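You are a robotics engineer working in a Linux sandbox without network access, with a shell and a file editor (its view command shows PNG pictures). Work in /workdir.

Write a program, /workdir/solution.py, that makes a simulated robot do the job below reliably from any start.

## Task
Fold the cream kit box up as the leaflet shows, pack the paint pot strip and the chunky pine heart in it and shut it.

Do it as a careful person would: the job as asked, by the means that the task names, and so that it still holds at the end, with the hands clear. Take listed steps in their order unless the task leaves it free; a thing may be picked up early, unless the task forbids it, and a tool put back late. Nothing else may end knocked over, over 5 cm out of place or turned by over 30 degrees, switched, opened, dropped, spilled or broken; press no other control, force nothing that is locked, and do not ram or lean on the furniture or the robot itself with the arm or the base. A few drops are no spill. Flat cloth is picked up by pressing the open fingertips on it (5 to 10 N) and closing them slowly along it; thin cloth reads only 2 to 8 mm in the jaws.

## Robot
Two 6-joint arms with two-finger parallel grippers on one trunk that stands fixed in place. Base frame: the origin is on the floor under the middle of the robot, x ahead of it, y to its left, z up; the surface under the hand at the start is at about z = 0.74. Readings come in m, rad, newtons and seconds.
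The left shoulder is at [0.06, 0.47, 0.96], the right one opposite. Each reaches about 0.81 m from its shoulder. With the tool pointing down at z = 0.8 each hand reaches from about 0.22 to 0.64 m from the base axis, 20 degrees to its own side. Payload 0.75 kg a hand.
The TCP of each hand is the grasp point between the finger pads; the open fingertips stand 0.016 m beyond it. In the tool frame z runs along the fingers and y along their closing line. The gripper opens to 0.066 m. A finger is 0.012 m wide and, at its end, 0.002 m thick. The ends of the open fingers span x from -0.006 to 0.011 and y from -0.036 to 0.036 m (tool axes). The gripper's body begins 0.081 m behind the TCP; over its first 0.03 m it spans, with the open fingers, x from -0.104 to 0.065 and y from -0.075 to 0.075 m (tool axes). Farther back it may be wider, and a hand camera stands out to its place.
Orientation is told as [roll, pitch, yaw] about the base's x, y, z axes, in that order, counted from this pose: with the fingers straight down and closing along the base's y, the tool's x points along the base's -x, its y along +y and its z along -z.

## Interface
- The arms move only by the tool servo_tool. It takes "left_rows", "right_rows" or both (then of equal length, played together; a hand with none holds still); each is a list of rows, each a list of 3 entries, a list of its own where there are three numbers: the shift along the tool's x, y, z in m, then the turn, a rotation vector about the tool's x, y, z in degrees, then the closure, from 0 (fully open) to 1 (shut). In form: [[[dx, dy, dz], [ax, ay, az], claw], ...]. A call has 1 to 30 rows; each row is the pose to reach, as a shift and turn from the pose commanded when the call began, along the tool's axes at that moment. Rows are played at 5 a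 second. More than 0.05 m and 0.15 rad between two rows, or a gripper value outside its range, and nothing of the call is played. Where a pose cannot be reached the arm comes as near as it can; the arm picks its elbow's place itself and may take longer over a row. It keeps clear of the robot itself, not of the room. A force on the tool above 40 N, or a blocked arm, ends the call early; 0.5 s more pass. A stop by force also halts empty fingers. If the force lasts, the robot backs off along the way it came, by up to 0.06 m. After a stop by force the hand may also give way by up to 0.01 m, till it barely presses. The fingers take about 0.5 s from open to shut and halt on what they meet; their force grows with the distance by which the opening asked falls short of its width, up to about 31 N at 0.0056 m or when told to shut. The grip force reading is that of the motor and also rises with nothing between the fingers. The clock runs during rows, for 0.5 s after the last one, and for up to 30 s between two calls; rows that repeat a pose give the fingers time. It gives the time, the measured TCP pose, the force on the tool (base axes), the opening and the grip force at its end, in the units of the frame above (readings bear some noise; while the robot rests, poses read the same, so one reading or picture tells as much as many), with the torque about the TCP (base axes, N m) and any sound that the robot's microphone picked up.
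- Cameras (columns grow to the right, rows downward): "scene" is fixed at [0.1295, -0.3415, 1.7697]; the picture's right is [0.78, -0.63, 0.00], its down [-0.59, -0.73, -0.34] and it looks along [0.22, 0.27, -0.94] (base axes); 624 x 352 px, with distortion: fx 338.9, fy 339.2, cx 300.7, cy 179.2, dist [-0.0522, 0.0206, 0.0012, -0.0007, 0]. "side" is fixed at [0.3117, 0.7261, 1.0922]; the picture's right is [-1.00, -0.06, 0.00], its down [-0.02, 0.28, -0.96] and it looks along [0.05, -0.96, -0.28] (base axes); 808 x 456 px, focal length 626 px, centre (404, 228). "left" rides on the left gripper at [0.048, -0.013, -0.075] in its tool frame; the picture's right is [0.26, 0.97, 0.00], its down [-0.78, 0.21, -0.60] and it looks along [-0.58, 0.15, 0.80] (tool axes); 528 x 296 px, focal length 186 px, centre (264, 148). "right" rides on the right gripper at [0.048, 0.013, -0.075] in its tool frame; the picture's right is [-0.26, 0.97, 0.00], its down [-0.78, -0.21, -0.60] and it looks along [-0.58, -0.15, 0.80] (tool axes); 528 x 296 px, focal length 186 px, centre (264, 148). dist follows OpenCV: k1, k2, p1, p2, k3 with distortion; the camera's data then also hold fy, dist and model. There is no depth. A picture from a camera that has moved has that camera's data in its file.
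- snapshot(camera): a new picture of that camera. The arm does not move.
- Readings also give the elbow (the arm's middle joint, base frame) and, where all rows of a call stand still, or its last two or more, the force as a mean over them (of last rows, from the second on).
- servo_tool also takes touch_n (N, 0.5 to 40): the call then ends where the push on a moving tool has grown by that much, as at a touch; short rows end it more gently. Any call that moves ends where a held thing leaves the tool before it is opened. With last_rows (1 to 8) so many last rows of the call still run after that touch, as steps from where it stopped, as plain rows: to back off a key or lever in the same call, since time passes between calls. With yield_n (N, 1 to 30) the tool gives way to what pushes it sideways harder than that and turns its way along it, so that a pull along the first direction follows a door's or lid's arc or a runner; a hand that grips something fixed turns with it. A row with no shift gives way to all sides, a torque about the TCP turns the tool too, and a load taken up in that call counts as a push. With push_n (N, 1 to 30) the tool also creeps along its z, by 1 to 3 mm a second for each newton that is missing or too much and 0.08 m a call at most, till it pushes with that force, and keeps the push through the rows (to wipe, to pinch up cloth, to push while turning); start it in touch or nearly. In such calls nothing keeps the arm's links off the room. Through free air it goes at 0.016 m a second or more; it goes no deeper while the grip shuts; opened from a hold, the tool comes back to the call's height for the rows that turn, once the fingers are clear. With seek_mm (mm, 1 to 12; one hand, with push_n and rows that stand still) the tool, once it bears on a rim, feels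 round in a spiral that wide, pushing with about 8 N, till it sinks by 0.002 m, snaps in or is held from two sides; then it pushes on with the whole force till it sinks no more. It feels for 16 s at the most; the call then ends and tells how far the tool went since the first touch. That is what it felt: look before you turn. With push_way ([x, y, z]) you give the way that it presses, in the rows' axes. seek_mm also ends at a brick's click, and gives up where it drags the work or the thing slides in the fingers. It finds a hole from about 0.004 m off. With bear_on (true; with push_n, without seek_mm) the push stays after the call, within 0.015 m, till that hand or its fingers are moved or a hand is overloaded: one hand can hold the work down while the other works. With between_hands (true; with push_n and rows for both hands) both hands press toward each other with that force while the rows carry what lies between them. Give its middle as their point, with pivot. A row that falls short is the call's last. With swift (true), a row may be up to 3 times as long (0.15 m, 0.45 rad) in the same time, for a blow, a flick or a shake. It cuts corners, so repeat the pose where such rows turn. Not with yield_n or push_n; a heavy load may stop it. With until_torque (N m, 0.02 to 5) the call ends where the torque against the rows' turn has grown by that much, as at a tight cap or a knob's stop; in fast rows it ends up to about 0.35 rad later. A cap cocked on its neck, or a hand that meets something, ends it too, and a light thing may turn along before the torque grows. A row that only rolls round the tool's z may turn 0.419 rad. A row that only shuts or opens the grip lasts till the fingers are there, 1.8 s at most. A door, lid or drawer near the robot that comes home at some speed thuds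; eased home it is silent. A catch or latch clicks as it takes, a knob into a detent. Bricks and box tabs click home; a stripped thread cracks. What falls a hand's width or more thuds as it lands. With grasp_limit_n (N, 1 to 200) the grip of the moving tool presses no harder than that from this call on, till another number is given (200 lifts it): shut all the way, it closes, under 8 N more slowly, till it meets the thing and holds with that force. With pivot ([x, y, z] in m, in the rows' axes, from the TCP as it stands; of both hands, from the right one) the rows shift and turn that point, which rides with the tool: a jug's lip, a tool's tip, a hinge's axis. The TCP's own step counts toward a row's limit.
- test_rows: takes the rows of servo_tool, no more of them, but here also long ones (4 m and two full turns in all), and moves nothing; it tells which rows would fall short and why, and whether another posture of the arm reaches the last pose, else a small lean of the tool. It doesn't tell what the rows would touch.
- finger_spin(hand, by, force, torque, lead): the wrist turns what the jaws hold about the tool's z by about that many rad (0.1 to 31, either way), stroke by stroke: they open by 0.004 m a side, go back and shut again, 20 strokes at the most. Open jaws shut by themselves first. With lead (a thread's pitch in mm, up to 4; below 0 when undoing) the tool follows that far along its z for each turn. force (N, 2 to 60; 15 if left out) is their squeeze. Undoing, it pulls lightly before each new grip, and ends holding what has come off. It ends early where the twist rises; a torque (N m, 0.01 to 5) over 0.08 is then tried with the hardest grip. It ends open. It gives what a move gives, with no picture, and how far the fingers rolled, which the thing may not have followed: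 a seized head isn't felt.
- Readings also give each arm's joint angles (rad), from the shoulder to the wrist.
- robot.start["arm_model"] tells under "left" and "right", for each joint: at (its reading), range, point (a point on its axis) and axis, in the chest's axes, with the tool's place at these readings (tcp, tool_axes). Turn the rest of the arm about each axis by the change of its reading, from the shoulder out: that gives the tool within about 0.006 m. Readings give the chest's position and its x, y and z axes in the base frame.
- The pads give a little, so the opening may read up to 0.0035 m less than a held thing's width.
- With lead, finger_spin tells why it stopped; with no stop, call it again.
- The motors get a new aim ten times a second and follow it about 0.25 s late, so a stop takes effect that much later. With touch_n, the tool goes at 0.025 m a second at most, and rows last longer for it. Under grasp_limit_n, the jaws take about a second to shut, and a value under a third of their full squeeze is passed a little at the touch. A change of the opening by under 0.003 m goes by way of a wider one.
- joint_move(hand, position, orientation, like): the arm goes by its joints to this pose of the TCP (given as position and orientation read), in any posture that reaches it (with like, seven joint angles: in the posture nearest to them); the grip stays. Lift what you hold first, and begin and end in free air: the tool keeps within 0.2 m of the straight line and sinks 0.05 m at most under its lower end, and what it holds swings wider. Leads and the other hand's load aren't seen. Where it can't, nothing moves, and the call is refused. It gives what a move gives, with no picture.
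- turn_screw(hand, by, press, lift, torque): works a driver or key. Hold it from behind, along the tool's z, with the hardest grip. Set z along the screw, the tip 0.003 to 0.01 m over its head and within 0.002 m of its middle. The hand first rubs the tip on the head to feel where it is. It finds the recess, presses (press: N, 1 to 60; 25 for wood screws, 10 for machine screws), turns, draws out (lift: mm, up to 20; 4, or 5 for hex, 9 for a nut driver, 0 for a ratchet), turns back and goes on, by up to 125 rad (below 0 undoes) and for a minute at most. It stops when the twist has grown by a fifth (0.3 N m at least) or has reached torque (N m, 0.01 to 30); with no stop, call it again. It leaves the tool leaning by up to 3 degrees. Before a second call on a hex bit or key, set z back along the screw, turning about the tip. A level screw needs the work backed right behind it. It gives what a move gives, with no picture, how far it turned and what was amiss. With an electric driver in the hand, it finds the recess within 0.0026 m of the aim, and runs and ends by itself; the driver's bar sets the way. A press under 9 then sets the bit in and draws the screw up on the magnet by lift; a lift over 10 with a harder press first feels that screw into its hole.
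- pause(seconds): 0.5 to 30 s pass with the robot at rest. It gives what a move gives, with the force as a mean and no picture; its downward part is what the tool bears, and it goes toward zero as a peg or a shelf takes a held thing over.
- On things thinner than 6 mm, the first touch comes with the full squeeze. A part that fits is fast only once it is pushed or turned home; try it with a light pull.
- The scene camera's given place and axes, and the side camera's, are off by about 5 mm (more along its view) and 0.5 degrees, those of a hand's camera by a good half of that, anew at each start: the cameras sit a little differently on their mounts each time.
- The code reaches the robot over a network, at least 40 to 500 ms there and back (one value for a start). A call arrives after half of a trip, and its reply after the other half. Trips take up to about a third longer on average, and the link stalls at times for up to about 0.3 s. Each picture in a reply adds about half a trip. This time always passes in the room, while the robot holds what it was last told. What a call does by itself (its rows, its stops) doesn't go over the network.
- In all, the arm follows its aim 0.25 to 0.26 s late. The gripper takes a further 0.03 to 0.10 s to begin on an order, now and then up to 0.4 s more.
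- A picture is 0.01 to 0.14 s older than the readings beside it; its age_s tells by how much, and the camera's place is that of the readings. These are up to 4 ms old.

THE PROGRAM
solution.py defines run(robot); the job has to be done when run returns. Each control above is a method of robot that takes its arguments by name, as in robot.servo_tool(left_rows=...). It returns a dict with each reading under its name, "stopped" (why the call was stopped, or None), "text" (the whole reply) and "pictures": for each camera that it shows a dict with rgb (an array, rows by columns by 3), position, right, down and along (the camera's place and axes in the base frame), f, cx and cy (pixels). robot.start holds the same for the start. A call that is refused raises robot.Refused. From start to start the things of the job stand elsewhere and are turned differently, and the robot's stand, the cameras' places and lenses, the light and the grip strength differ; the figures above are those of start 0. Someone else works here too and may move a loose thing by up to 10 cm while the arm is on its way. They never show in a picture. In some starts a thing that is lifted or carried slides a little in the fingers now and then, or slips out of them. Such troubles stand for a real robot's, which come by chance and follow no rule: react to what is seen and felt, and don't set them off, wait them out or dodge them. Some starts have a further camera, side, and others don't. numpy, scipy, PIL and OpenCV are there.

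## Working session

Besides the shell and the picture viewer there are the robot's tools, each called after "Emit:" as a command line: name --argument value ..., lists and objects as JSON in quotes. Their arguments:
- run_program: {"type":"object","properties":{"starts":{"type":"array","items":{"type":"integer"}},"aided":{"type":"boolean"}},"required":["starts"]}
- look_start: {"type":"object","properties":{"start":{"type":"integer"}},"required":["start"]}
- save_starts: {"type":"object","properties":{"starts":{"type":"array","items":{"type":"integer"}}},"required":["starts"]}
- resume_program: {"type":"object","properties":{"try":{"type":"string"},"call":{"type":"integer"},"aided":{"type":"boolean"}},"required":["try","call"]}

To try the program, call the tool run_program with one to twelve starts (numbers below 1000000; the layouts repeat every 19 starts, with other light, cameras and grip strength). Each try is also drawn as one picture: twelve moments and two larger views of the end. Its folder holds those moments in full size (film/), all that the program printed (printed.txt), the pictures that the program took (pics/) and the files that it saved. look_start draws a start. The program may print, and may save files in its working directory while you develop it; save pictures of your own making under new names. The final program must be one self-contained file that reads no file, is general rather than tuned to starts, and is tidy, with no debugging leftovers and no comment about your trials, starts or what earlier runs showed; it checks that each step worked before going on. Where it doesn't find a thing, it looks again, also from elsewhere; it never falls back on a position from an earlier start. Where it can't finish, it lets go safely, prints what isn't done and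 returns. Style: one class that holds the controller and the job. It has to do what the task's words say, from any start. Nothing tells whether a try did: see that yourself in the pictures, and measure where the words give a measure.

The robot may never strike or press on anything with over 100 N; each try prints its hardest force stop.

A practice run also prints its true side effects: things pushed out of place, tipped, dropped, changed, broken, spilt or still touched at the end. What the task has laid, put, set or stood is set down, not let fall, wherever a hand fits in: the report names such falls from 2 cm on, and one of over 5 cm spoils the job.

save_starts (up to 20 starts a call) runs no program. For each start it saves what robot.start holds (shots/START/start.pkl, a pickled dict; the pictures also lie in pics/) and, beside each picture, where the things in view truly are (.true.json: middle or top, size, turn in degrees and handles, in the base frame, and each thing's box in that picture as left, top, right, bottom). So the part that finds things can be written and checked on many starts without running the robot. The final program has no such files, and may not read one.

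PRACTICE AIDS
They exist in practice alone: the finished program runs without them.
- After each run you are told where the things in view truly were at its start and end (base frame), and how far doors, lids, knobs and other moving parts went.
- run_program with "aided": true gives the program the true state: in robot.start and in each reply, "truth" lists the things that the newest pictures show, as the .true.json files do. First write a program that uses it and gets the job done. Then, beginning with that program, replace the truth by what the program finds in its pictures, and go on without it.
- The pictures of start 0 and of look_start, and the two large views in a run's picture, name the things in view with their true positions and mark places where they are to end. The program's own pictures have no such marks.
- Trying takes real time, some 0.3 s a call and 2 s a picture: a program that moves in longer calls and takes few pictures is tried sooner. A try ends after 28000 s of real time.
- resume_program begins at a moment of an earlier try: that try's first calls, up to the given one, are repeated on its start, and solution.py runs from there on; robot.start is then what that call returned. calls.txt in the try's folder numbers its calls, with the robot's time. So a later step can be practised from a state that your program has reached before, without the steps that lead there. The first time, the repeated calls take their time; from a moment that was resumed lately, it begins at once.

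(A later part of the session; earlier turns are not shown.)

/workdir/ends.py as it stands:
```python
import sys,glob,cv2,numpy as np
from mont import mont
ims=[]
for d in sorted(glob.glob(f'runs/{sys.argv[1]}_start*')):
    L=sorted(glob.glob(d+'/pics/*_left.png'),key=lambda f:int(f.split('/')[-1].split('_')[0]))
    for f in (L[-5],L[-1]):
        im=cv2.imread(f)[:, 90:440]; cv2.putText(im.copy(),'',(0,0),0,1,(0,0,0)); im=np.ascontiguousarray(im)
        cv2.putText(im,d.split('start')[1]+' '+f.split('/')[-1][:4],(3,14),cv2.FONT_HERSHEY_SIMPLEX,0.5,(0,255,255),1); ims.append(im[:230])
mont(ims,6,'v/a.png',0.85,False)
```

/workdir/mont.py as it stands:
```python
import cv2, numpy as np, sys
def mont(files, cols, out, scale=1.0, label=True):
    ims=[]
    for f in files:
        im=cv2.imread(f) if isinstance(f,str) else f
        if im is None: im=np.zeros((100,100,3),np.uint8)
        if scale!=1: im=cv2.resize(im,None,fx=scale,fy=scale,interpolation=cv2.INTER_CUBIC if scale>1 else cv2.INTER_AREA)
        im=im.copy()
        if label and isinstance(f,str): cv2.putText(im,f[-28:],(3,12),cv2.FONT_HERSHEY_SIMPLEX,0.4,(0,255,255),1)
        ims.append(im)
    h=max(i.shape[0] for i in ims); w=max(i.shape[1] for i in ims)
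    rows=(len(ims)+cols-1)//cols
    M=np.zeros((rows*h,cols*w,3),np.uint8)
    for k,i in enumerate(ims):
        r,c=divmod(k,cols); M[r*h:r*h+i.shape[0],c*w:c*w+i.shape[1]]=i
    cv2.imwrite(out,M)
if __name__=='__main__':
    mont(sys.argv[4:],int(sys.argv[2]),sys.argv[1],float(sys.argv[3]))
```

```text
truly, parts that move: cream kit box inner wall turns from 90 (shut) to 0 (open) degrees: -0 at the start, -0.1 to 151.6 on the way, 86.2 at the end; cream kit box right side turns from 90 (shut) to 0 (open) degrees: -0 at the start, -0 to 151.2 on the way, 89.6 at the end; cream kit box wall top turns from 90 (shut) to 0 (open) degrees: -0 at the start, -1 to 95.5 on the way, 93 at the end; cream kit box right front ear turns from 90 (shut) to 0 (open) degrees: -0 at the start, -39.6 to 162.8 on the way, 89.6 at the end; cream kit box front wall turns from 90 (shut) to 0 (open) degrees: -0 at the start, -1.1 to 90.6 on the way, 89.5 at the end; cream kit box right back ear turns from 90 (shut) to 0 (open) degrees: 0 at the start, -39.6 to 162.7 on the way, 89.5 at the end; cream kit box left front ear turns from 90 (shut) to 0 (open) degrees: -0 at the start, -27.8 to 160.5 on the way, 89.6 at the end; cream kit box back wall turns from 90 (shut) to 0 (open) degrees: -0 at the start, -6.1 to 87.7 on the way, 87.7 at the end

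start 410: the program ran to its end; ended at 1267 s after 731 calls; force stops 1, the hardest at 40 N; side effects: none; picture: runs/119_start410/film.png
truly, at the start (base frame, m): cream kit box middle [0.401, -0.31, 0.741], turned -149.0 degrees; paint pot strip middle [0.445, 0.194, 0.752], turned 11.0 degrees; cream kit box inside top [0.402, -0.311, 0.742], turned -149.0 degrees; chunky pine heart middle [0.421, 0.01, 0.75], turned -87.0 degrees; cream kit box right back ear middle [0.368, -0.454, 0.741], turned to 0.0 degrees (shut 90.0, open 0.0); cream kit box back wall middle [0.456, -0.402, 0.741], turned to -0.0 degrees (shut 90.0, open 0.0); cream kit box right side middle [0.313, -0.362, 0.741], turned to -0.0 degrees (shut 90.0, open 0.0); cream kit box right lid wing middle [0.431, -0.54, 0.741], turned to 0.0 degrees (shut 90.0, open 0.0); cream kit box lid middle [0.508, -0.49, 0.741], turned to 0.0 degrees (shut 90.0, open 0.0); cream kit box left back ear middle [0.543, -0.349, 0.741], turned to 0.0 degrees (shut 90.0, open 0.0); cream kit box left side middle [0.489, -0.257, 0.741], turned to -0.0 degrees (shut 90.0, open 0.0); cream kit box right front ear middle [0.258, -0.271, 0.741], turned to -0.0 degrees (shut 90.0, open 0.0); cream kit box front wall middle [0.346, -0.218, 0.741], turned to -0.0 degrees (shut 90.0, open 0.0); cream kit box left lid wing middle [0.59, -0.445, 0.741], turned to 0.0 degrees (shut 90.0, open 0.0); cream kit box wall top middle [0.331, -0.193, 0.741], turned to -0.0 degrees (shut 90.0, open 0.0); cream kit box inner wall middle [0.316, -0.168, 0.741], turned to -0.0 degrees (shut 90.0, open 0.0)
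truly, at the end (base frame, m): cream kit box middle [0.352, -0.028, 0.741], turned 179.0 degrees; paint pot strip middle [0.349, -0.058, 0.754], turned 0.0 degrees; cream kit box inside top [0.352, -0.029, 0.742], turned 179.0 degrees; chunky pine heart middle [0.358, 0.002, 0.752], turned 43.0 degrees; cream kit box right back ear middle [0.304, -0.105, 0.768], turned to 89.5 degrees (shut 90.0, open 0.0); cream kit box back wall middle [0.351, -0.109, 0.768], turned to 87.7 degrees (shut 90.0, open 0.0); cream kit box left back ear middle [0.399, -0.106, 0.768], turned to 89.5 degrees (shut 90.0, open 0.0); cream kit box wall top middle [0.353, 0.05, 0.794], turned to 93.3 degrees (shut 90.0, open 0.0); cream kit box front wall middle [0.353, 0.053, 0.768], turned to 89.5 degrees (shut 90.0, open 0.0); cream kit box inner wall middle [0.353, 0.047, 0.767], turned to 85.9 degrees (shut 90.0, open 0.0); cream kit box lid middle [0.352, -0.034, 0.792], turned to 93.3 degrees (shut 90.0, open 0.0); cream kit box lid flap middle [0.353, 0.043, 0.769], turned to 86.6 degrees (shut 90.0, open 0.0); cream kit box left front ear middle [0.4, 0.05, 0.768], turned to 89.6 degrees (shut 90.0, open 0.0); cream kit box right lid wing middle [0.279, -0.03, 0.772], turned to 88.4 degrees (shut 90.0, open 0.0); cream kit box right side middle [0.276, -0.027, 0.768], turned to 89.6 degrees (shut 90.0, open 0.0); blue sock middle [0.649, 0.29, 0.744], its own corners (two of the hem, then the upper outer ends) [[0.508, 0.327, 0.745], [0.641, 0.224, 0.745], [0.801, 0.297, 0.746], [0.774, 0.347, 0.747]], the middle of its top edge [0.621, 0.295, 0.741], 100% lying open
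truly, parts that move: cream kit box right back ear turns from 90 (shut) to 0 (open) degrees: 0 at the start, -20.4 to 161.9 on the way, 89.5 at the end; cream kit box back wall turns from 90 (shut) to 0 (open) degrees: -0 at the start, -2.7 to 87.7 on the way, 87.7 at the end; cream kit box right side turns from 90 (shut) to 0 (open) degrees: -0 at the start, -0 to 144.8 on the way, 89.6 at the end; cream kit box right lid wing turns from 90 (shut) to 0 (open) degrees: 0 at the start, -0.4 to 155 on the way, 88.4 at the end; cream kit box lid turns from 90 (shut) to 0 (open) degrees: 0 at the start, -0.7 to 104 on the way, 93.3 at the end; cream kit box left back ear turns from 90 (shut) to 0 (open) degrees: 0 at the start, -32.2 to 164.2 on the way, 89.5 at the end; cream kit box left side turns from 90 (shut) to 0 (open) degrees: -0 at the start, -0 to 150.5 on the way, 89.7 at the end; cream kit box right front ear turns from 90 (shut) to 0 (open) degrees: -0 at the start, -20.4 to 161.8 on the way, 89.6 at the end

start 411: the program ran to its end; ended at 1383 s after 739 calls; force stops 0; side effects: none; picture: runs/119_start411/film.png
truly, at the start (base frame, m): cream kit box middle [0.353, -0.227, 0.741], turned 156.0 degrees; paint pot strip middle [0.442, 0.055, 0.752], turned -139.0 degrees; cream kit box inside top [0.352, -0.228, 0.742], turned 156.0 degrees; chunky pine heart middle [0.336, 0.029, 0.75], turned -120.0 degrees; cream kit box left back ear middle [0.402, -0.366, 0.741], turned to 0.0 degrees (shut 90.0, open 0.0); cream kit box right front ear middle [0.304, -0.087, 0.741], turned to -0.0 degrees (shut 90.0, open 0.0); cream kit box inner wall middle [0.421, -0.077, 0.741], turned to -0.0 degrees (shut 90.0, open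 0.0); cream kit box left side middle [0.446, -0.269, 0.741], turned to -0.0 degrees (shut 90.0, open 0.0); cream kit box back wall middle [0.309, -0.324, 0.741], turned to -0.0 degrees (shut 90.0, open 0.0); kit box leaflet middle [0.626, -0.232, 0.873], turned -102.0 degrees; cream kit box left lid wing middle [0.35, -0.459, 0.741], turned to 0.0 degrees (shut 90.0, open 0.0); cream kit box wall top middle [0.409, -0.103, 0.741], turned to -0.0 degrees (shut 90.0, open 0.0); cream kit box front wall middle [0.397, -0.129, 0.741], turned to -0.0 degrees (shut 90.0, open 0.0); cream kit box lid middle [0.267, -0.418, 0.741], turned to 0.0 degrees (shut 90.0, open 0.0); blue sock middle [0.549, 0.195, 0.744], its own corners (two of the hem, then the upper outer ends) [[0.408, 0.232, 0.745], [0.541, 0.129, 0.745], [0.701, 0.202, 0.746], [0.674, 0.252, 0.747]], the middle of its top edge [0.521, 0.2, 0.741], 100% lying open; cream kit box left front ear middle [0.49, -0.172, 0.741], turned to -0.0 degrees (shut 90.0, open 0.0)
truly, at the end (base frame, m): cream kit box middle [0.351, -0.016, 0.741], turned 179.0 degrees; paint pot strip middle [0.347, -0.042, 0.754], turned -1.0 degrees; cream kit box inside top [0.351, -0.017, 0.742], turned 179.0 degrees; chunky pine heart middle [0.344, 0.016, 0.752], turned -47.0 degrees; blue sock middle [0.549, 0.29, 0.744], its own corners (two of the hem, then the upper outer ends) [[0.408, 0.327, 0.745], [0.541, 0.224, 0.745], [0.701, 0.297, 0.746], [0.674, 0.347, 0.747]], the middle of its top edge [0.521, 0.295, 0.741], 100% lying open; cream kit box back wall middle [0.351, -0.097, 0.768], turned to 87.7 degrees (shut 90.0, open 0.0); cream kit box right back ear middle [0.303, -0.093, 0.768], turned to 89.5 degrees (shut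 90.0, open 0.0); cream kit box left back ear middle [0.398, -0.094, 0.768], turned to 89.5 degrees (shut 90.0, open 0.0); kit box leaflet middle [0.626, -0.232, 0.873], turned -102.0 degrees; cream kit box wall top middle [0.352, 0.062, 0.794], turned to 93.0 degrees (shut 90.0, open 0.0); cream kit box right front ear middle [0.305, 0.063, 0.768], turned to 89.6 degrees (shut 90.0, open 0.0); cream kit box front wall middle [0.352, 0.065, 0.768], turned to 89.5 degrees (shut 90.0, open 0.0); cream kit box inner wall middle [0.352, 0.059, 0.768], turned to 86.2 degrees (shut 90.0, open 0.0); blue sock middle [0.549, 0.195, 0.744], its own corners (two of the hem, then the upper outer ends) [[0.408, 0.232, 0.745], [0.541, 0.129, 0.745], [0.701, 0.202, 0.746], [0.674, 0.252, 0.747]], the middle of its top edge [0.521, 0.2, 0.741], 100% lying open; cream kit box lid flap middle [0.352, 0.055, 0.77], turned to 86.7 degrees (shut 90.0, open 0.0); cream kit box left front ear middle [0.399, 0.062, 0.768], turned to 89.6 degrees (shut 90.0, open 0.0)
truly, parts that move: cream kit box left back ear turns from 90 (shut) to 0 (open) degrees: 0 at the start, -27.8 to 163.8 on the way, 89.5 at the end; cream kit box right front ear turns from 90 (shut) to 0 (open) degrees: -0 at the start, -30.3 to 162.4 on the way, 89.6 at the end; cream kit box inner wall turns from 90 (shut) to 0 (open) degrees: -0 at the start, -0.1 to 138.5 on the way, 86.2 at the end; cream kit box left side turns from 90 (shut) to 0 (open) degrees: -0 at the start, -0 to 148.4 on the way, 89.5 at the end; cream kit box back wall turns from 90 (shut) to 0 (open) degrees: -0 at the start, -6.3 to 87.7 on the way, 87.7 at the end; cream kit box left lid wing turns from 90 (shut) to 0 (open) degrees: 0 at the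 start, 0 to 155.5 on the way, 89.6 at the end; cream kit box wall top turns from 90 (shut) to 0 (open) degrees: -0 at the start, -0.4 to 95.6 on the way, 93 at the end; cream kit box front wall turns from 90 (shut) to 0 (open) degrees: -0 at the start, -0.2 to 90.5 on the way, 89.5 at the end
```

```bash
cd /workdir && cmp solution.py old/sol_119.py && echo same && python3 ends.py 119; cat runs/119_*/printed.txt | head -30; ls runs | tail -15
```

```text
same
118_start324
118_start343
118_start348
119_start400
119_start401
119_start402
119_start403
119_start404
119_start405
119_start406
119_start407
119_start408
119_start409
119_start410
119_start411
```

View /workdir/v/a.png

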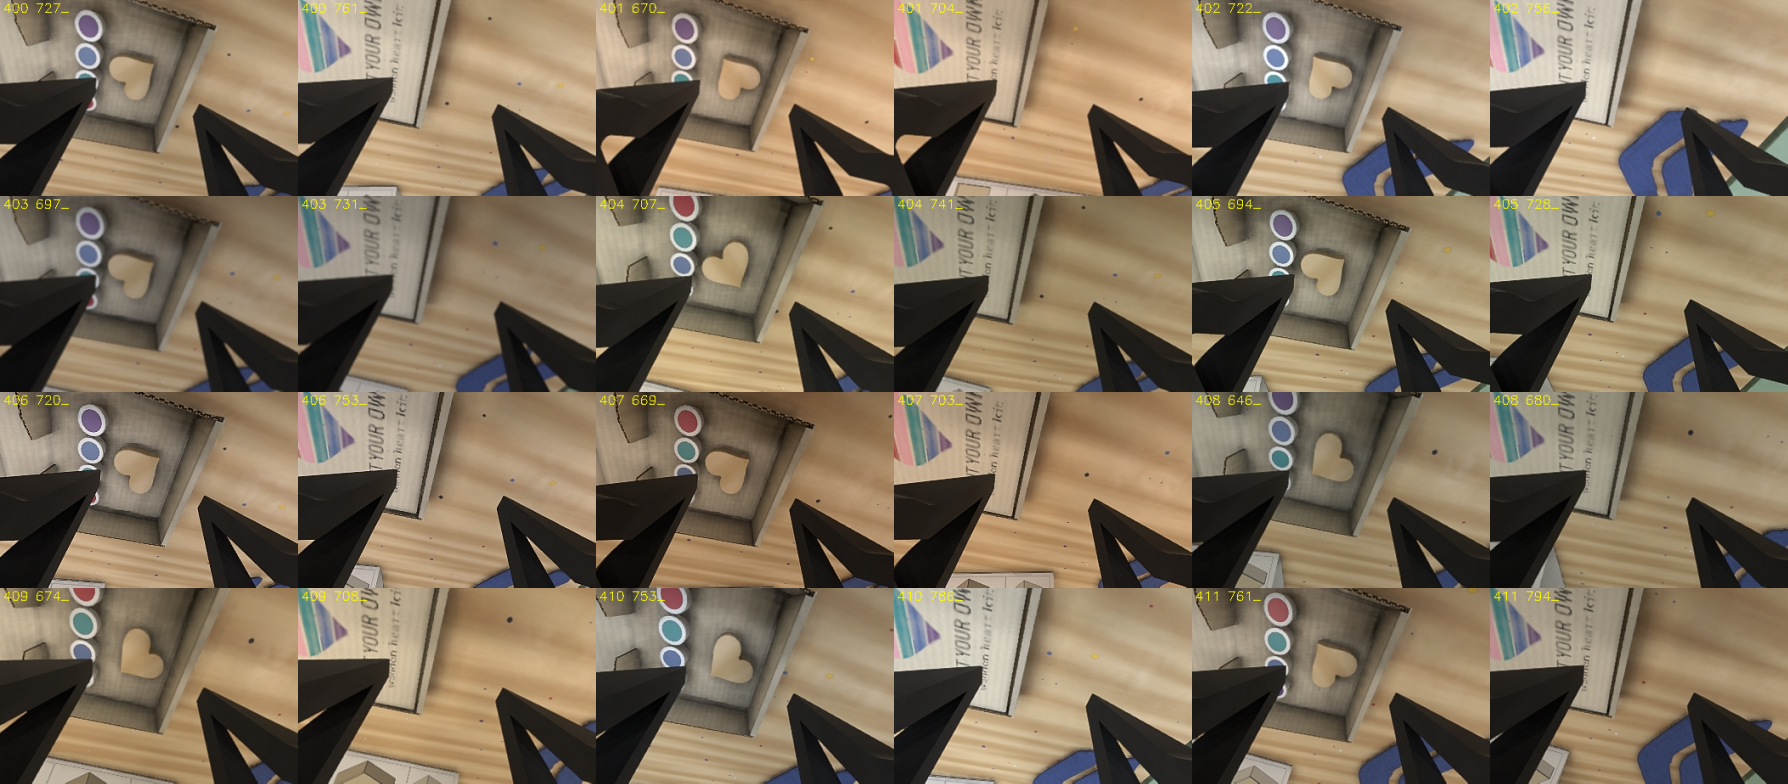

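Emit:
run_program --starts '[412,413,414,415,416,417,418,427,440,445,465,484]'

```text
start 412: the program ran to its end; ended at 1308 s after 654 calls; force stops 0; side effects: none; picture: runs/120_start412/film.png
truly, at the start (base frame, m): cream kit box middle [0.297, -0.171, 0.741], turned -164.0 degrees; paint pot strip middle [0.331, 0.137, 0.752], turned -127.0 degrees; cream kit box inside top [0.297, -0.172, 0.742], turned -164.0 degrees; chunky pine heart middle [0.49, 0.01, 0.75], turned -56.0 degrees; kit box leaflet middle [0.584, -0.302, 0.873], turned -88.0 degrees; cream kit box left back ear middle [0.424, -0.246, 0.741], turned to 0.0 degrees (shut 90.0, open 0.0); cream kit box back wall middle [0.326, -0.274, 0.741], turned to -0.0 degrees (shut 90.0, open 0.0); cream kit box inner wall middle [0.253, -0.012, 0.741], turned to -0.0 degrees (shut 90.0, open 0.0); cream kit box left front ear middle [0.367, -0.04, 0.741], turned to -0.0 degrees (shut 90.0, open 0.0); cream kit box wall top middle [0.261, -0.04, 0.741], turned to -0.0 degrees (shut 90.0, open 0.0); cream kit box left side middle [0.396, -0.143, 0.741], turned to -0.0 degrees (shut 90.0, open 0.0); cream kit box left lid wing middle [0.443, -0.351, 0.741], turned to 0.0 degrees (shut 90.0, open 0.0); cream kit box front wall middle [0.268, -0.068, 0.741], turned to -0.0 degrees (shut 90.0, open 0.0); cream kit box lid middle [0.353, -0.373, 0.741], turned to 0.0 degrees (shut 90.0, open 0.0); cream kit box right back ear middle [0.227, -0.301, 0.741], turned to 0.0 degrees (shut 90.0, open 0.0); cream kit box right side middle [0.198, -0.198, 0.741], turned to -0.0 degrees (shut 90.0, open 0.0)
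truly, at the end (base frame, m): cream kit box middle [0.348, -0.028, 0.741], turned 177.0 degrees; paint pot strip middle [0.342, -0.057, 0.754], turned 177.0 degrees; cream kit box inside top [0.348, -0.03, 0.742], turned 177.0 degrees; chunky pine heart middle [0.353, -0.007, 0.752], turned 131.0 degrees; kit box leaflet middle [0.585, -0.302, 0.873], turned -88.0 degrees; blue sock middle [0.549, 0.34, 0.744], its own corners (two of the hem, then the upper outer ends) [[0.408, 0.377, 0.745], [0.541, 0.274, 0.745], [0.701, 0.347, 0.746], [0.674, 0.397, 0.747]], the middle of its top edge [0.521, 0.345, 0.741], 100% lying open; cream kit box back wall middle [0.343, -0.11, 0.768], turned to 87.8 degrees (shut 90.0, open 0.0); cream kit box left back ear middle [0.391, -0.109, 0.768], turned to 89.5 degrees (shut 90.0, open 0.0); blue sock middle [0.549, 0.245, 0.744], its own corners (two of the hem, then the upper outer ends) [[0.408, 0.282, 0.745], [0.541, 0.179, 0.745], [0.701, 0.252, 0.746], [0.674, 0.302, 0.747]], the middle of its top edge [0.521, 0.25, 0.741], 100% lying open; cream kit box wall top middle [0.352, 0.049, 0.794], turned to 92.8 degrees (shut 90.0, open 0.0); cream kit box front wall middle [0.353, 0.052, 0.768], turned to 89.5 degrees (shut 90.0, open 0.0); cream kit box inner wall middle [0.352, 0.046, 0.768], turned to 86.4 degrees (shut 90.0, open 0.0); cream kit box lid middle [0.347, -0.035, 0.791], turned to 93.9 degrees (shut 90.0, open 0.0); cream kit box lid flap middle [0.352, 0.042, 0.767], turned to 85.9 degrees (shut 90.0, open 0.0); cream kit box left front ear middle [0.399, 0.046, 0.768], turned to 89.6 degrees (shut 90.0, open 0.0); cream kit box right lid wing middle [0.275, -0.027, 0.771], turned to 89.8 degrees (shut 90.0,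 open 0.0)
truly, parts that move: cream kit box left back ear turns from 90 (shut) to 0 (open) degrees: 0 at the start, -26.8 to 163.2 on the way, 89.5 at the end; cream kit box back wall turns from 90 (shut) to 0 (open) degrees: -0 at the start, -6.3 to 87.8 on the way, 87.8 at the end; cream kit box inner wall turns from 90 (shut) to 0 (open) degrees: -0 at the start, -0.1 to 141.2 on the way, 86.4 at the end; cream kit box left front ear turns from 90 (shut) to 0 (open) degrees: -0 at the start, -26.5 to 160.8 on the way, 89.6 at the end; cream kit box wall top turns from 90 (shut) to 0 (open) degrees: -0 at the start, -0.6 to 95.5 on the way, 92.8 at the end; cream kit box left side turns from 90 (shut) to 0 (open) degrees: -0 at the start, -0 to 149.2 on the way, 89.6 at the end; cream kit box left lid wing turns from 90 (shut) to 0 (open) degrees: 0 at the start, -0.8 to 155.2 on the way, 89.5 at the end; cream kit box front wall turns from 90 (shut) to 0 (open) degrees: -0 at the start, -0.2 to 90.5 on the way, 89.5 at the end

start 413: the program ran to its end; ended at 1217 s after 681 calls; force stops 0; side effects: none; picture: runs/120_start413/film.png
truly, at the start (base frame, m): cream kit box middle [0.372, -0.208, 0.741], turned 177.0 degrees; paint pot strip middle [0.385, 0.052, 0.752], turned 177.0 degrees; cream kit box inside top [0.372, -0.209, 0.742], turned 177.0 degrees; chunky pine heart middle [0.31, 0.168, 0.75], turned 14.0 degrees; cream kit box right side middle [0.27, -0.203, 0.741], turned to -0.0 degrees (shut 90.0, open 0.0); cream kit box right front ear middle [0.275, -0.096, 0.741], turned to -0.0 degrees (shut 90.0, open 0.0); cream kit box front wall middle [0.378, -0.101, 0.741], turned to -0.0 degrees (shut 90.0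, open 0.0); cream kit box wall top middle [0.379, -0.072, 0.741], turned to -0.0 degrees (shut 90.0, open 0.0); cream kit box inner wall middle [0.38, -0.043, 0.741], turned to -0.0 degrees (shut 90.0, open 0.0); cream kit box right back ear middle [0.265, -0.309, 0.741], turned to 0.0 degrees (shut 90.0, open 0.0); cream kit box left side middle [0.475, -0.213, 0.741], turned to -0.0 degrees (shut 90.0, open 0.0); cream kit box left front ear middle [0.48, -0.106, 0.741], turned to -0.0 degrees (shut 90.0, open 0.0); cream kit box back wall middle [0.367, -0.315, 0.741], turned to -0.0 degrees (shut 90.0, open 0.0); cream kit box left back ear middle [0.469, -0.319, 0.741], turned to 0.0 degrees (shut 90.0, open 0.0); cream kit box lid middle [0.362, -0.417, 0.741], turned to 0.0 degrees (shut 90.0, open 0.0); cream kit box right lid wing middle [0.269, -0.416, 0.741], turned to 0.0 degrees (shut 90.0, open 0.0)
truly, at the end (base frame, m): cream kit box middle [0.351, -0.021, 0.741], turned 178.0 degrees; paint pot strip middle [0.346, -0.05, 0.754], turned 178.0 degrees; cream kit box inside top [0.351, -0.023, 0.742], turned 178.0 degrees; chunky pine heart middle [0.343, 0.003, 0.752], turned -137.0 degrees; blue sock middle [0.549, 0.39, 0.744], its own corners (two of the hem, then the upper outer ends) [[0.408, 0.427, 0.745], [0.541, 0.324, 0.745], [0.701, 0.397, 0.746], [0.674, 0.447, 0.747]], the middle of its top edge [0.521, 0.395, 0.741], 100% lying open; cream kit box back wall middle [0.348, -0.103, 0.768], turned to 87.7 degrees (shut 90.0, open 0.0); blue sock middle [0.549, 0.295, 0.744], its own corners (two of the hem, then the upper outer ends) [[0.408, 0.332, 0.745], [0.541, 0.229, 0.745], [0.701, 0.302, 0.746], [0.674, 0.352, 0.747]], the middle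 of its top edge [0.521, 0.3, 0.741], 100% lying open; cream kit box right back ear middle [0.301, -0.098, 0.767], turned to 89.5 degrees (shut 90.0, open 0.0); cream kit box left back ear middle [0.396, -0.101, 0.768], turned to 89.5 degrees (shut 90.0, open 0.0); cream kit box wall top middle [0.353, 0.057, 0.794], turned to 92.6 degrees (shut 90.0, open 0.0); cream kit box right front ear middle [0.307, 0.058, 0.767], turned to 89.6 degrees (shut 90.0, open 0.0); cream kit box front wall middle [0.354, 0.059, 0.768], turned to 89.5 degrees (shut 90.0, open 0.0); cream kit box inner wall middle [0.353, 0.053, 0.768], turned to 86.6 degrees (shut 90.0, open 0.0); cream kit box lid flap middle [0.353, 0.049, 0.769], turned to 86.6 degrees (shut 90.0, open 0.0); cream kit box lid middle [0.351, -0.028, 0.792], turned to 93.2 degrees (shut 90.0, open 0.0); tea towel middle [0.557, -0.65, 0.761], its own corners [[0.67, -0.561, 0.754], [0.667, -0.647, 0.75], [0.461, -0.743, 0.741], [0.588, -0.609, 0.786]], 21% lying open
truly, parts that move: cream kit box right side turns from 90 (shut) to 0 (open) degrees: -0 at the start, -0 to 152.7 on the way, 90.3 at the end; cream kit box right front ear turns from 90 (shut) to 0 (open) degrees: -0 at the start, -46.8 to 162.5 on the way, 89.6 at the end; cream kit box front wall turns from 90 (shut) to 0 (open) degrees: -0 at the start, -0.6 to 90.5 on the way, 89.5 at the end; cream kit box wall top turns from 90 (shut) to 0 (open) degrees: -0 at the start, -0.4 to 95.8 on the way, 92.6 at the end; cream kit box inner wall turns from 90 (shut) to 0 (open) degrees: -0 at the start, -0.2 to 143.9 on the way, 86.6 at the end; cream kit box right back ear turns from 90 (shut) to 0 (open) degrees: 0 at the start, -46.8 to 162.4 on the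 way, 89.5 at the end; cream kit box left side turns from 90 (shut) to 0 (open) degrees: -0 at the start, -0 to 149.5 on the way, 89.7 at the end; cream kit box left front ear turns from 90 (shut) to 0 (open) degrees: -0 at the start, -26 to 160.3 on the way, 89.6 at the end

start 414: the program ran to its end; ended at 1210 s after 630 calls; force stops 0; side effects: none; picture: runs/120_start414/film.png
truly, at the start (base frame, m): cream kit box middle [0.281, -0.241, 0.741], turned -171.0 degrees; paint pot strip middle [0.313, 0.148, 0.752], turned 0.0 degrees; cream kit box inside top [0.282, -0.242, 0.742], turned -171.0 degrees; chunky pine heart middle [0.329, 0.07, 0.75], turned -41.0 degrees; cream kit box left back ear middle [0.399, -0.33, 0.741], turned to 0.0 degrees (shut 90.0, open 0.0); cream kit box back wall middle [0.298, -0.347, 0.741], turned to -0.0 degrees (shut 90.0, open 0.0); cream kit box left side middle [0.383, -0.225, 0.741], turned to -0.0 degrees (shut 90.0, open 0.0); cream kit box left lid wing middle [0.406, -0.437, 0.741], turned to 0.0 degrees (shut 90.0, open 0.0); cream kit box lid middle [0.314, -0.448, 0.741], turned to 0.0 degrees (shut 90.0, open 0.0); kit box leaflet middle [0.62, -0.227, 0.873], turned -89.0 degrees; cream kit box right back ear middle [0.197, -0.362, 0.741], turned to 0.0 degrees (shut 90.0, open 0.0); cream kit box left front ear middle [0.366, -0.119, 0.741], turned to -0.0 degrees (shut 90.0, open 0.0); cream kit box right side middle [0.18, -0.257, 0.741], turned to -0.0 degrees (shut 90.0, open 0.0); cream kit box right lid wing middle [0.223, -0.466, 0.741], turned to 0.0 degrees (shut 90.0, open 0.0); cream kit box front wall middle [0.265, -0.135, 0.741], turned to -0.0 degrees (shut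 90.0, open 0.0); cream kit box lid flap middle [0.33, -0.545, 0.741], turned to 0.0 degrees (shut 90.0, open 0.0)
truly, at the end (base frame, m): cream kit box middle [0.344, -0.025, 0.741], turned 179.0 degrees; paint pot strip middle [0.34, -0.055, 0.754], turned -1.0 degrees; cream kit box inside top [0.344, -0.027, 0.742], turned 179.0 degrees; chunky pine heart middle [0.348, -0.004, 0.752], turned 44.0 degrees; blue sock middle [0.549, 0.34, 0.744], its own corners (two of the hem, then the upper outer ends) [[0.408, 0.377, 0.745], [0.541, 0.274, 0.745], [0.701, 0.347, 0.746], [0.674, 0.397, 0.747]], the middle of its top edge [0.521, 0.345, 0.741], 100% lying open; cream kit box back wall middle [0.342, -0.107, 0.768], turned to 87.7 degrees (shut 90.0, open 0.0); blue sock middle [0.549, 0.245, 0.744], its own corners (two of the hem, then the upper outer ends) [[0.408, 0.282, 0.745], [0.541, 0.179, 0.745], [0.701, 0.252, 0.746], [0.674, 0.302, 0.747]], the middle of its top edge [0.521, 0.25, 0.741], 100% lying open; cream kit box left back ear middle [0.39, -0.104, 0.768], turned to 89.5 degrees (shut 90.0, open 0.0); cream kit box wall top middle [0.345, 0.053, 0.794], turned to 92.9 degrees (shut 90.0, open 0.0); kit box leaflet middle [0.62, -0.227, 0.873], turned -89.0 degrees; cream kit box front wall middle [0.345, 0.056, 0.768], turned to 89.5 degrees (shut 90.0, open 0.0); cream kit box inner wall middle [0.345, 0.049, 0.768], turned to 86.3 degrees (shut 90.0, open 0.0); cream kit box lid flap middle [0.345, 0.046, 0.769], turned to 86.4 degrees (shut 90.0, open 0.0); cream kit box left front ear middle [0.392, 0.052, 0.768], turned to 89.6 degrees (shut 90.0, open 0.0); cream kit box lid middle [0.344, -0.032, 0.792], turned to 93.4 degrees (shut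 90.0, open 0.0); cream kit box right lid wing middle [0.272, -0.027, 0.772], turned to 90.3 degrees (shut 90.0, open 0.0)
truly, parts that move: cream kit box left back ear turns from 90 (shut) to 0 (open) degrees: 0 at the start, -26.5 to 163.7 on the way, 89.5 at the end; cream kit box back wall turns from 90 (shut) to 0 (open) degrees: -0 at the start, -4.6 to 87.7 on the way, 87.7 at the end; cream kit box left side turns from 90 (shut) to 0 (open) degrees: -0 at the start, -0 to 147.2 on the way, 89.6 at the end; cream kit box left lid wing turns from 90 (shut) to 0 (open) degrees: 0 at the start, 0 to 158.5 on the way, 91.4 at the end; cream kit box lid turns from 90 (shut) to 0 (open) degrees: 0 at the start, -0.5 to 104 on the way, 93.4 at the end; cream kit box right back ear turns from 90 (shut) to 0 (open) degrees: 0 at the start, -27.7 to 162.7 on the way, 89.5 at the end; cream kit box left front ear turns from 90 (shut) to 0 (open) degrees: -0 at the start, -26.6 to 160.2 on the way, 89.6 at the end; cream kit box right side turns from 90 (shut) to 0 (open) degrees: -0 at the start, -0 to 148.3 on the way, 89.6 at the end

start 415: the program ran to its end; ended at 1313 s after 641 calls; force stops 0; side effects: none; picture: runs/120_start415/film.png
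truly, at the start (base frame, m): cream kit box middle [0.297, -0.129, 0.741], turned 171.0 degrees; paint pot strip middle [0.574, 0.194, 0.752], turned 130.0 degrees; cream kit box inside top [0.297, -0.131, 0.742], turned 171.0 degrees; chunky pine heart middle [0.32, 0.178, 0.75], turned -36.0 degrees; cream kit box front wall middle [0.314, -0.024, 0.741], turned to -0.0 degrees (shut 90.0, open 0.0); cream kit box right side middle [0.196, -0.114, 0.741], turned to -0.0 degrees (shut 90.0, open 0.0); cream kit box right front ear middle [0.213, -0.008, 0.741], turned to -0.0 degrees (shut 90.0, open 0.0); cream kit box wall top middle [0.318, 0.005, 0.741], turned to -0.0 degrees (shut 90.0, open 0.0); cream kit box left side middle [0.399, -0.145, 0.741], turned to -0.0 degrees (shut 90.0, open 0.0); cream kit box inner wall middle [0.323, 0.033, 0.741], turned to -0.0 degrees (shut 90.0, open 0.0); cream kit box back wall middle [0.281, -0.235, 0.741], turned to -0.0 degrees (shut 90.0, open 0.0); cream kit box left front ear middle [0.415, -0.039, 0.741], turned to -0.0 degrees (shut 90.0, open 0.0); cream kit box right back ear middle [0.18, -0.219, 0.741], turned to 0.0 degrees (shut 90.0, open 0.0); cream kit box left back ear middle [0.382, -0.25, 0.741], turned to 0.0 degrees (shut 90.0, open 0.0); cream kit box lid middle [0.265, -0.336, 0.741], turned to 0.0 degrees (shut 90.0, open 0.0); cream kit box right lid wing middle [0.173, -0.326, 0.741], turned to 0.0 degrees (shut 90.0, open 0.0)
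truly, at the end (base frame, m): cream kit box middle [0.348, -0.027, 0.741], turned 176.0 degrees; paint pot strip middle [0.345, -0.056, 0.754], turned 178.0 degrees; cream kit box inside top [0.348, -0.028, 0.742], turned 176.0 degrees; chunky pine heart middle [0.341, 0.0, 0.752], turned -137.0 degrees; blue sock middle [0.549, 0.395, 0.744], its own corners (two of the hem, then the upper outer ends) [[0.408, 0.432, 0.745], [0.541, 0.329, 0.745], [0.701, 0.402, 0.746], [0.674, 0.452, 0.747]], the middle of its top edge [0.521, 0.4, 0.741], 100% lying open; blue sock middle [0.549, 0.49, 0.744], its own corners (two of the hem, then the upper outer ends) [[0.408, 0.527, 0.745], [0.541, 0.424, 0.745], [0.701, 0.497, 0.746], [0.674, 0.547, 0.747]], the middle of its top edge [0.521, 0.495, 0.741], 100% lying open; cream kit box back wall middle [0.343, -0.108, 0.768], turned to 87.7 degrees (shut 90.0, open 0.0); tea towel middle [0.557, -0.55, 0.761], its own corners [[0.67, -0.461, 0.754], [0.667, -0.547, 0.75], [0.461, -0.643, 0.741], [0.588, -0.509, 0.786]], 21% lying open; cream kit box left back ear middle [0.39, -0.108, 0.768], turned to 89.5 degrees (shut 90.0, open 0.0); cream kit box wall top middle [0.352, 0.051, 0.794], turned to 92.7 degrees (shut 90.0, open 0.0); cream kit box front wall middle [0.353, 0.054, 0.768], turned to 89.5 degrees (shut 90.0, open 0.0); cream kit box lid middle [0.347, -0.033, 0.792], turned to 93.2 degrees (shut 90.0, open 0.0); cream kit box inner wall middle [0.352, 0.048, 0.768], turned to 86.5 degrees (shut 90.0, open 0.0); cream kit box lid flap middle [0.352, 0.044, 0.769], turned to 86.6 degrees (shut 90.0, open 0.0); cream kit box left front ear middle [0.399, 0.048, 0.768], turned to 89.6 degrees (shut 90.0, open 0.0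); cream kit box right lid wing middle [0.275, -0.026, 0.772], turned to 90.4 degrees (shut 90.0, open 0.0)
truly, parts that move: cream kit box front wall turns from 90 (shut) to 0 (open) degrees: -0 at the start, -0.2 to 90.5 on the way, 89.5 at the end; cream kit box right side turns from 90 (shut) to 0 (open) degrees: -0 at the start, -0 to 150.5 on the way, 89.6 at the end; cream kit box right front ear turns from 90 (shut) to 0 (open) degrees: -0 at the start, -37.9 to 161.5 on the way, 89.6 at the end; cream kit box wall top turns from 90 (shut) to 0 (open) degrees: -0 at the start, -0.6 to 95.4 on the way, 92.7 at the end; cream kit box left side turns from 90 (shut) to 0 (open) degrees: -0 at the start, -0 to 149.4 on the way, 89.6 at the end; cream kit box inner wall turns from 90 (shut) to 0 (open) degrees: -0 at the start, -0.1 to 138 on the way, 86.5 at the end; cream kit box back wall turns from 90 (shut) to 0 (open) degrees: -0 at the start, -6.5 to 87.8 on the way, 87.7 at the end; cream kit box left front ear turns from 90 (shut) to 0 (open) degrees: -0 at the start, -31.9 to 160.9 on the way, 89.6 at the end

start 416: the program ran to its end; ended at 1183 s after 625 calls; force stops 0; side effects: none; picture: runs/120_start416/film.png
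truly, at the start (base frame, m): cream kit box middle [0.37, -0.332, 0.741], turned -166.0 degrees; paint pot strip middle [0.339, 0.101, 0.752], turned -161.0 degrees; cream kit box inside top [0.37, -0.334, 0.742], turned -166.0 degrees; chunky pine heart middle [0.369, 0.026, 0.75], turned 178.0 degrees; cream kit box inner wall middle [0.331, -0.172, 0.741], turned to -0.0 degrees (shut 90.0, open 0.0); cream kit box wall top middle [0.337, -0.2, 0.741], turned to -0.0 degrees (shut 90.0, open 0.0); cream kit box front wall middle [0.344, -0.228, 0.741], turned to -0.0 degrees (shut 90.0, open 0.0); cream kit box right front ear middle [0.245, -0.253, 0.741], turned to -0.0 degrees (shut 90.0, open 0.0); cream kit box back wall middle [0.395, -0.436, 0.741], turned to -0.0 degrees (shut 90.0, open 0.0); cream kit box left front ear middle [0.444, -0.204, 0.741], turned to -0.0 degrees (shut 90.0, open 0.0); cream kit box right side middle [0.27, -0.357, 0.741], turned to -0.0 degrees (shut 90.0, open 0.0); cream kit box right back ear middle [0.295, -0.46, 0.741], turned to 0.0 degrees (shut 90.0, open 0.0); cream kit box left side middle [0.469, -0.308, 0.741], turned to -0.0 degrees (shut 90.0, open 0.0); cream kit box left back ear middle [0.494, -0.411, 0.741], turned to 0.0 degrees (shut 90.0, open 0.0); cream kit box lid middle [0.419, -0.536, 0.741], turned to 0.0 degrees (shut 90.0, open 0.0); cream kit box right lid wing middle [0.33, -0.561, 0.741], turned to 0.0 degrees (shut 90.0, open 0.0)
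truly, at the end (base frame, m): cream kit box middle [0.351, -0.024, 0.741], turned 180.0 degrees; paint pot strip middle [0.344, -0.053, 0.754], turned -178.0 degrees; cream kit box inside top [0.351, -0.025, 0.742], turned 180.0 degrees; chunky pine heart middle [0.341, -0.001, 0.752], turned -134.0 degrees; cream kit box back wall middle [0.351, -0.106, 0.768], turned to 87.7 degrees (shut 90.0, open 0.0); cream kit box right back ear middle [0.303, -0.102, 0.768], turned to 89.5 degrees (shut 90.0, open 0.0); cream kit box left back ear middle [0.399, -0.102, 0.768], turned to 89.5 degrees (shut 90.0, open 0.0); cream kit box wall top middle [0.351, 0.054, 0.794], turned to 92.8 degrees (shut 90.0, open 0.0); blue sock middle [0.599, 0.29, 0.744], its own corners (two of the hem, then the upper outer ends) [[0.458, 0.327, 0.745], [0.591, 0.224, 0.745], [0.751, 0.297, 0.746], [0.724, 0.347, 0.747]], the middle of its top edge [0.571, 0.295, 0.741], 100% lying open; cream kit box front wall middle [0.351, 0.057, 0.768], turned to 89.5 degrees (shut 90.0, open 0.0); cream kit box inner wall middle [0.351, 0.051, 0.768], turned to 86.4 degrees (shut 90.0, open 0.0); cream kit box lid flap middle [0.351, 0.047, 0.768], turned to 85.9 degrees (shut 90.0, open 0.0); cream kit box left front ear middle [0.398, 0.054, 0.768], turned to 89.6 degrees (shut 90.0, open 0.0); cream kit box lid middle [0.351, -0.03, 0.792], turned to 93.9 degrees (shut 90.0, open 0.0); cream kit box right lid wing middle [0.279, -0.027, 0.771], turned to 90.5 degrees (shut 90.0, open 0.0); kit box leaflet middle [0.681, -0.234, 0.873], turned -85.0 degrees
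truly, parts that move: cream kit box inner wall turns from 90 (shut) to 0 (open) degrees: -0 at the start, -0.1 to 147.7 on the way, 86.4 at the end; cream kit box wall top turns from 90 (shut) to 0 (open) degrees: -0 at the start, -0.8 to 95.3 on the way, 92.8 at the end; cream kit box front wall turns from 90 (shut) to 0 (open) degrees: -0 at the start, -0.2 to 90.5 on the way, 89.5 at the end; cream kit box right front ear turns from 90 (shut) to 0 (open) degrees: -0 at the start, -31.3 to 161.8 on the way, 89.6 at the end; cream kit box back wall turns from 90 (shut) to 0 (open) degrees: -0 at the start, -6 to 87.7 on the way, 87.7 at the end; cream kit box left front ear turns from 90 (shut) to 0 (open) degrees: -0 at the start, -27 to 160.5 on the way, 89.6 at the end; cream kit box right side turns from 90 (shut) to 0 (open) degrees: -0 at the start, -0 to 149 on the way, 89.6 at the end; cream kit box right back ear turns from 90 (shut) to 0 (open) degrees: 0 at the start, -31.3 to 162.5 on the way, 89.5 at the end

start 417: the program ran to its end; ended at 1279 s after 672 calls; force stops 0; side effects: none; picture: runs/120_start417/film.png
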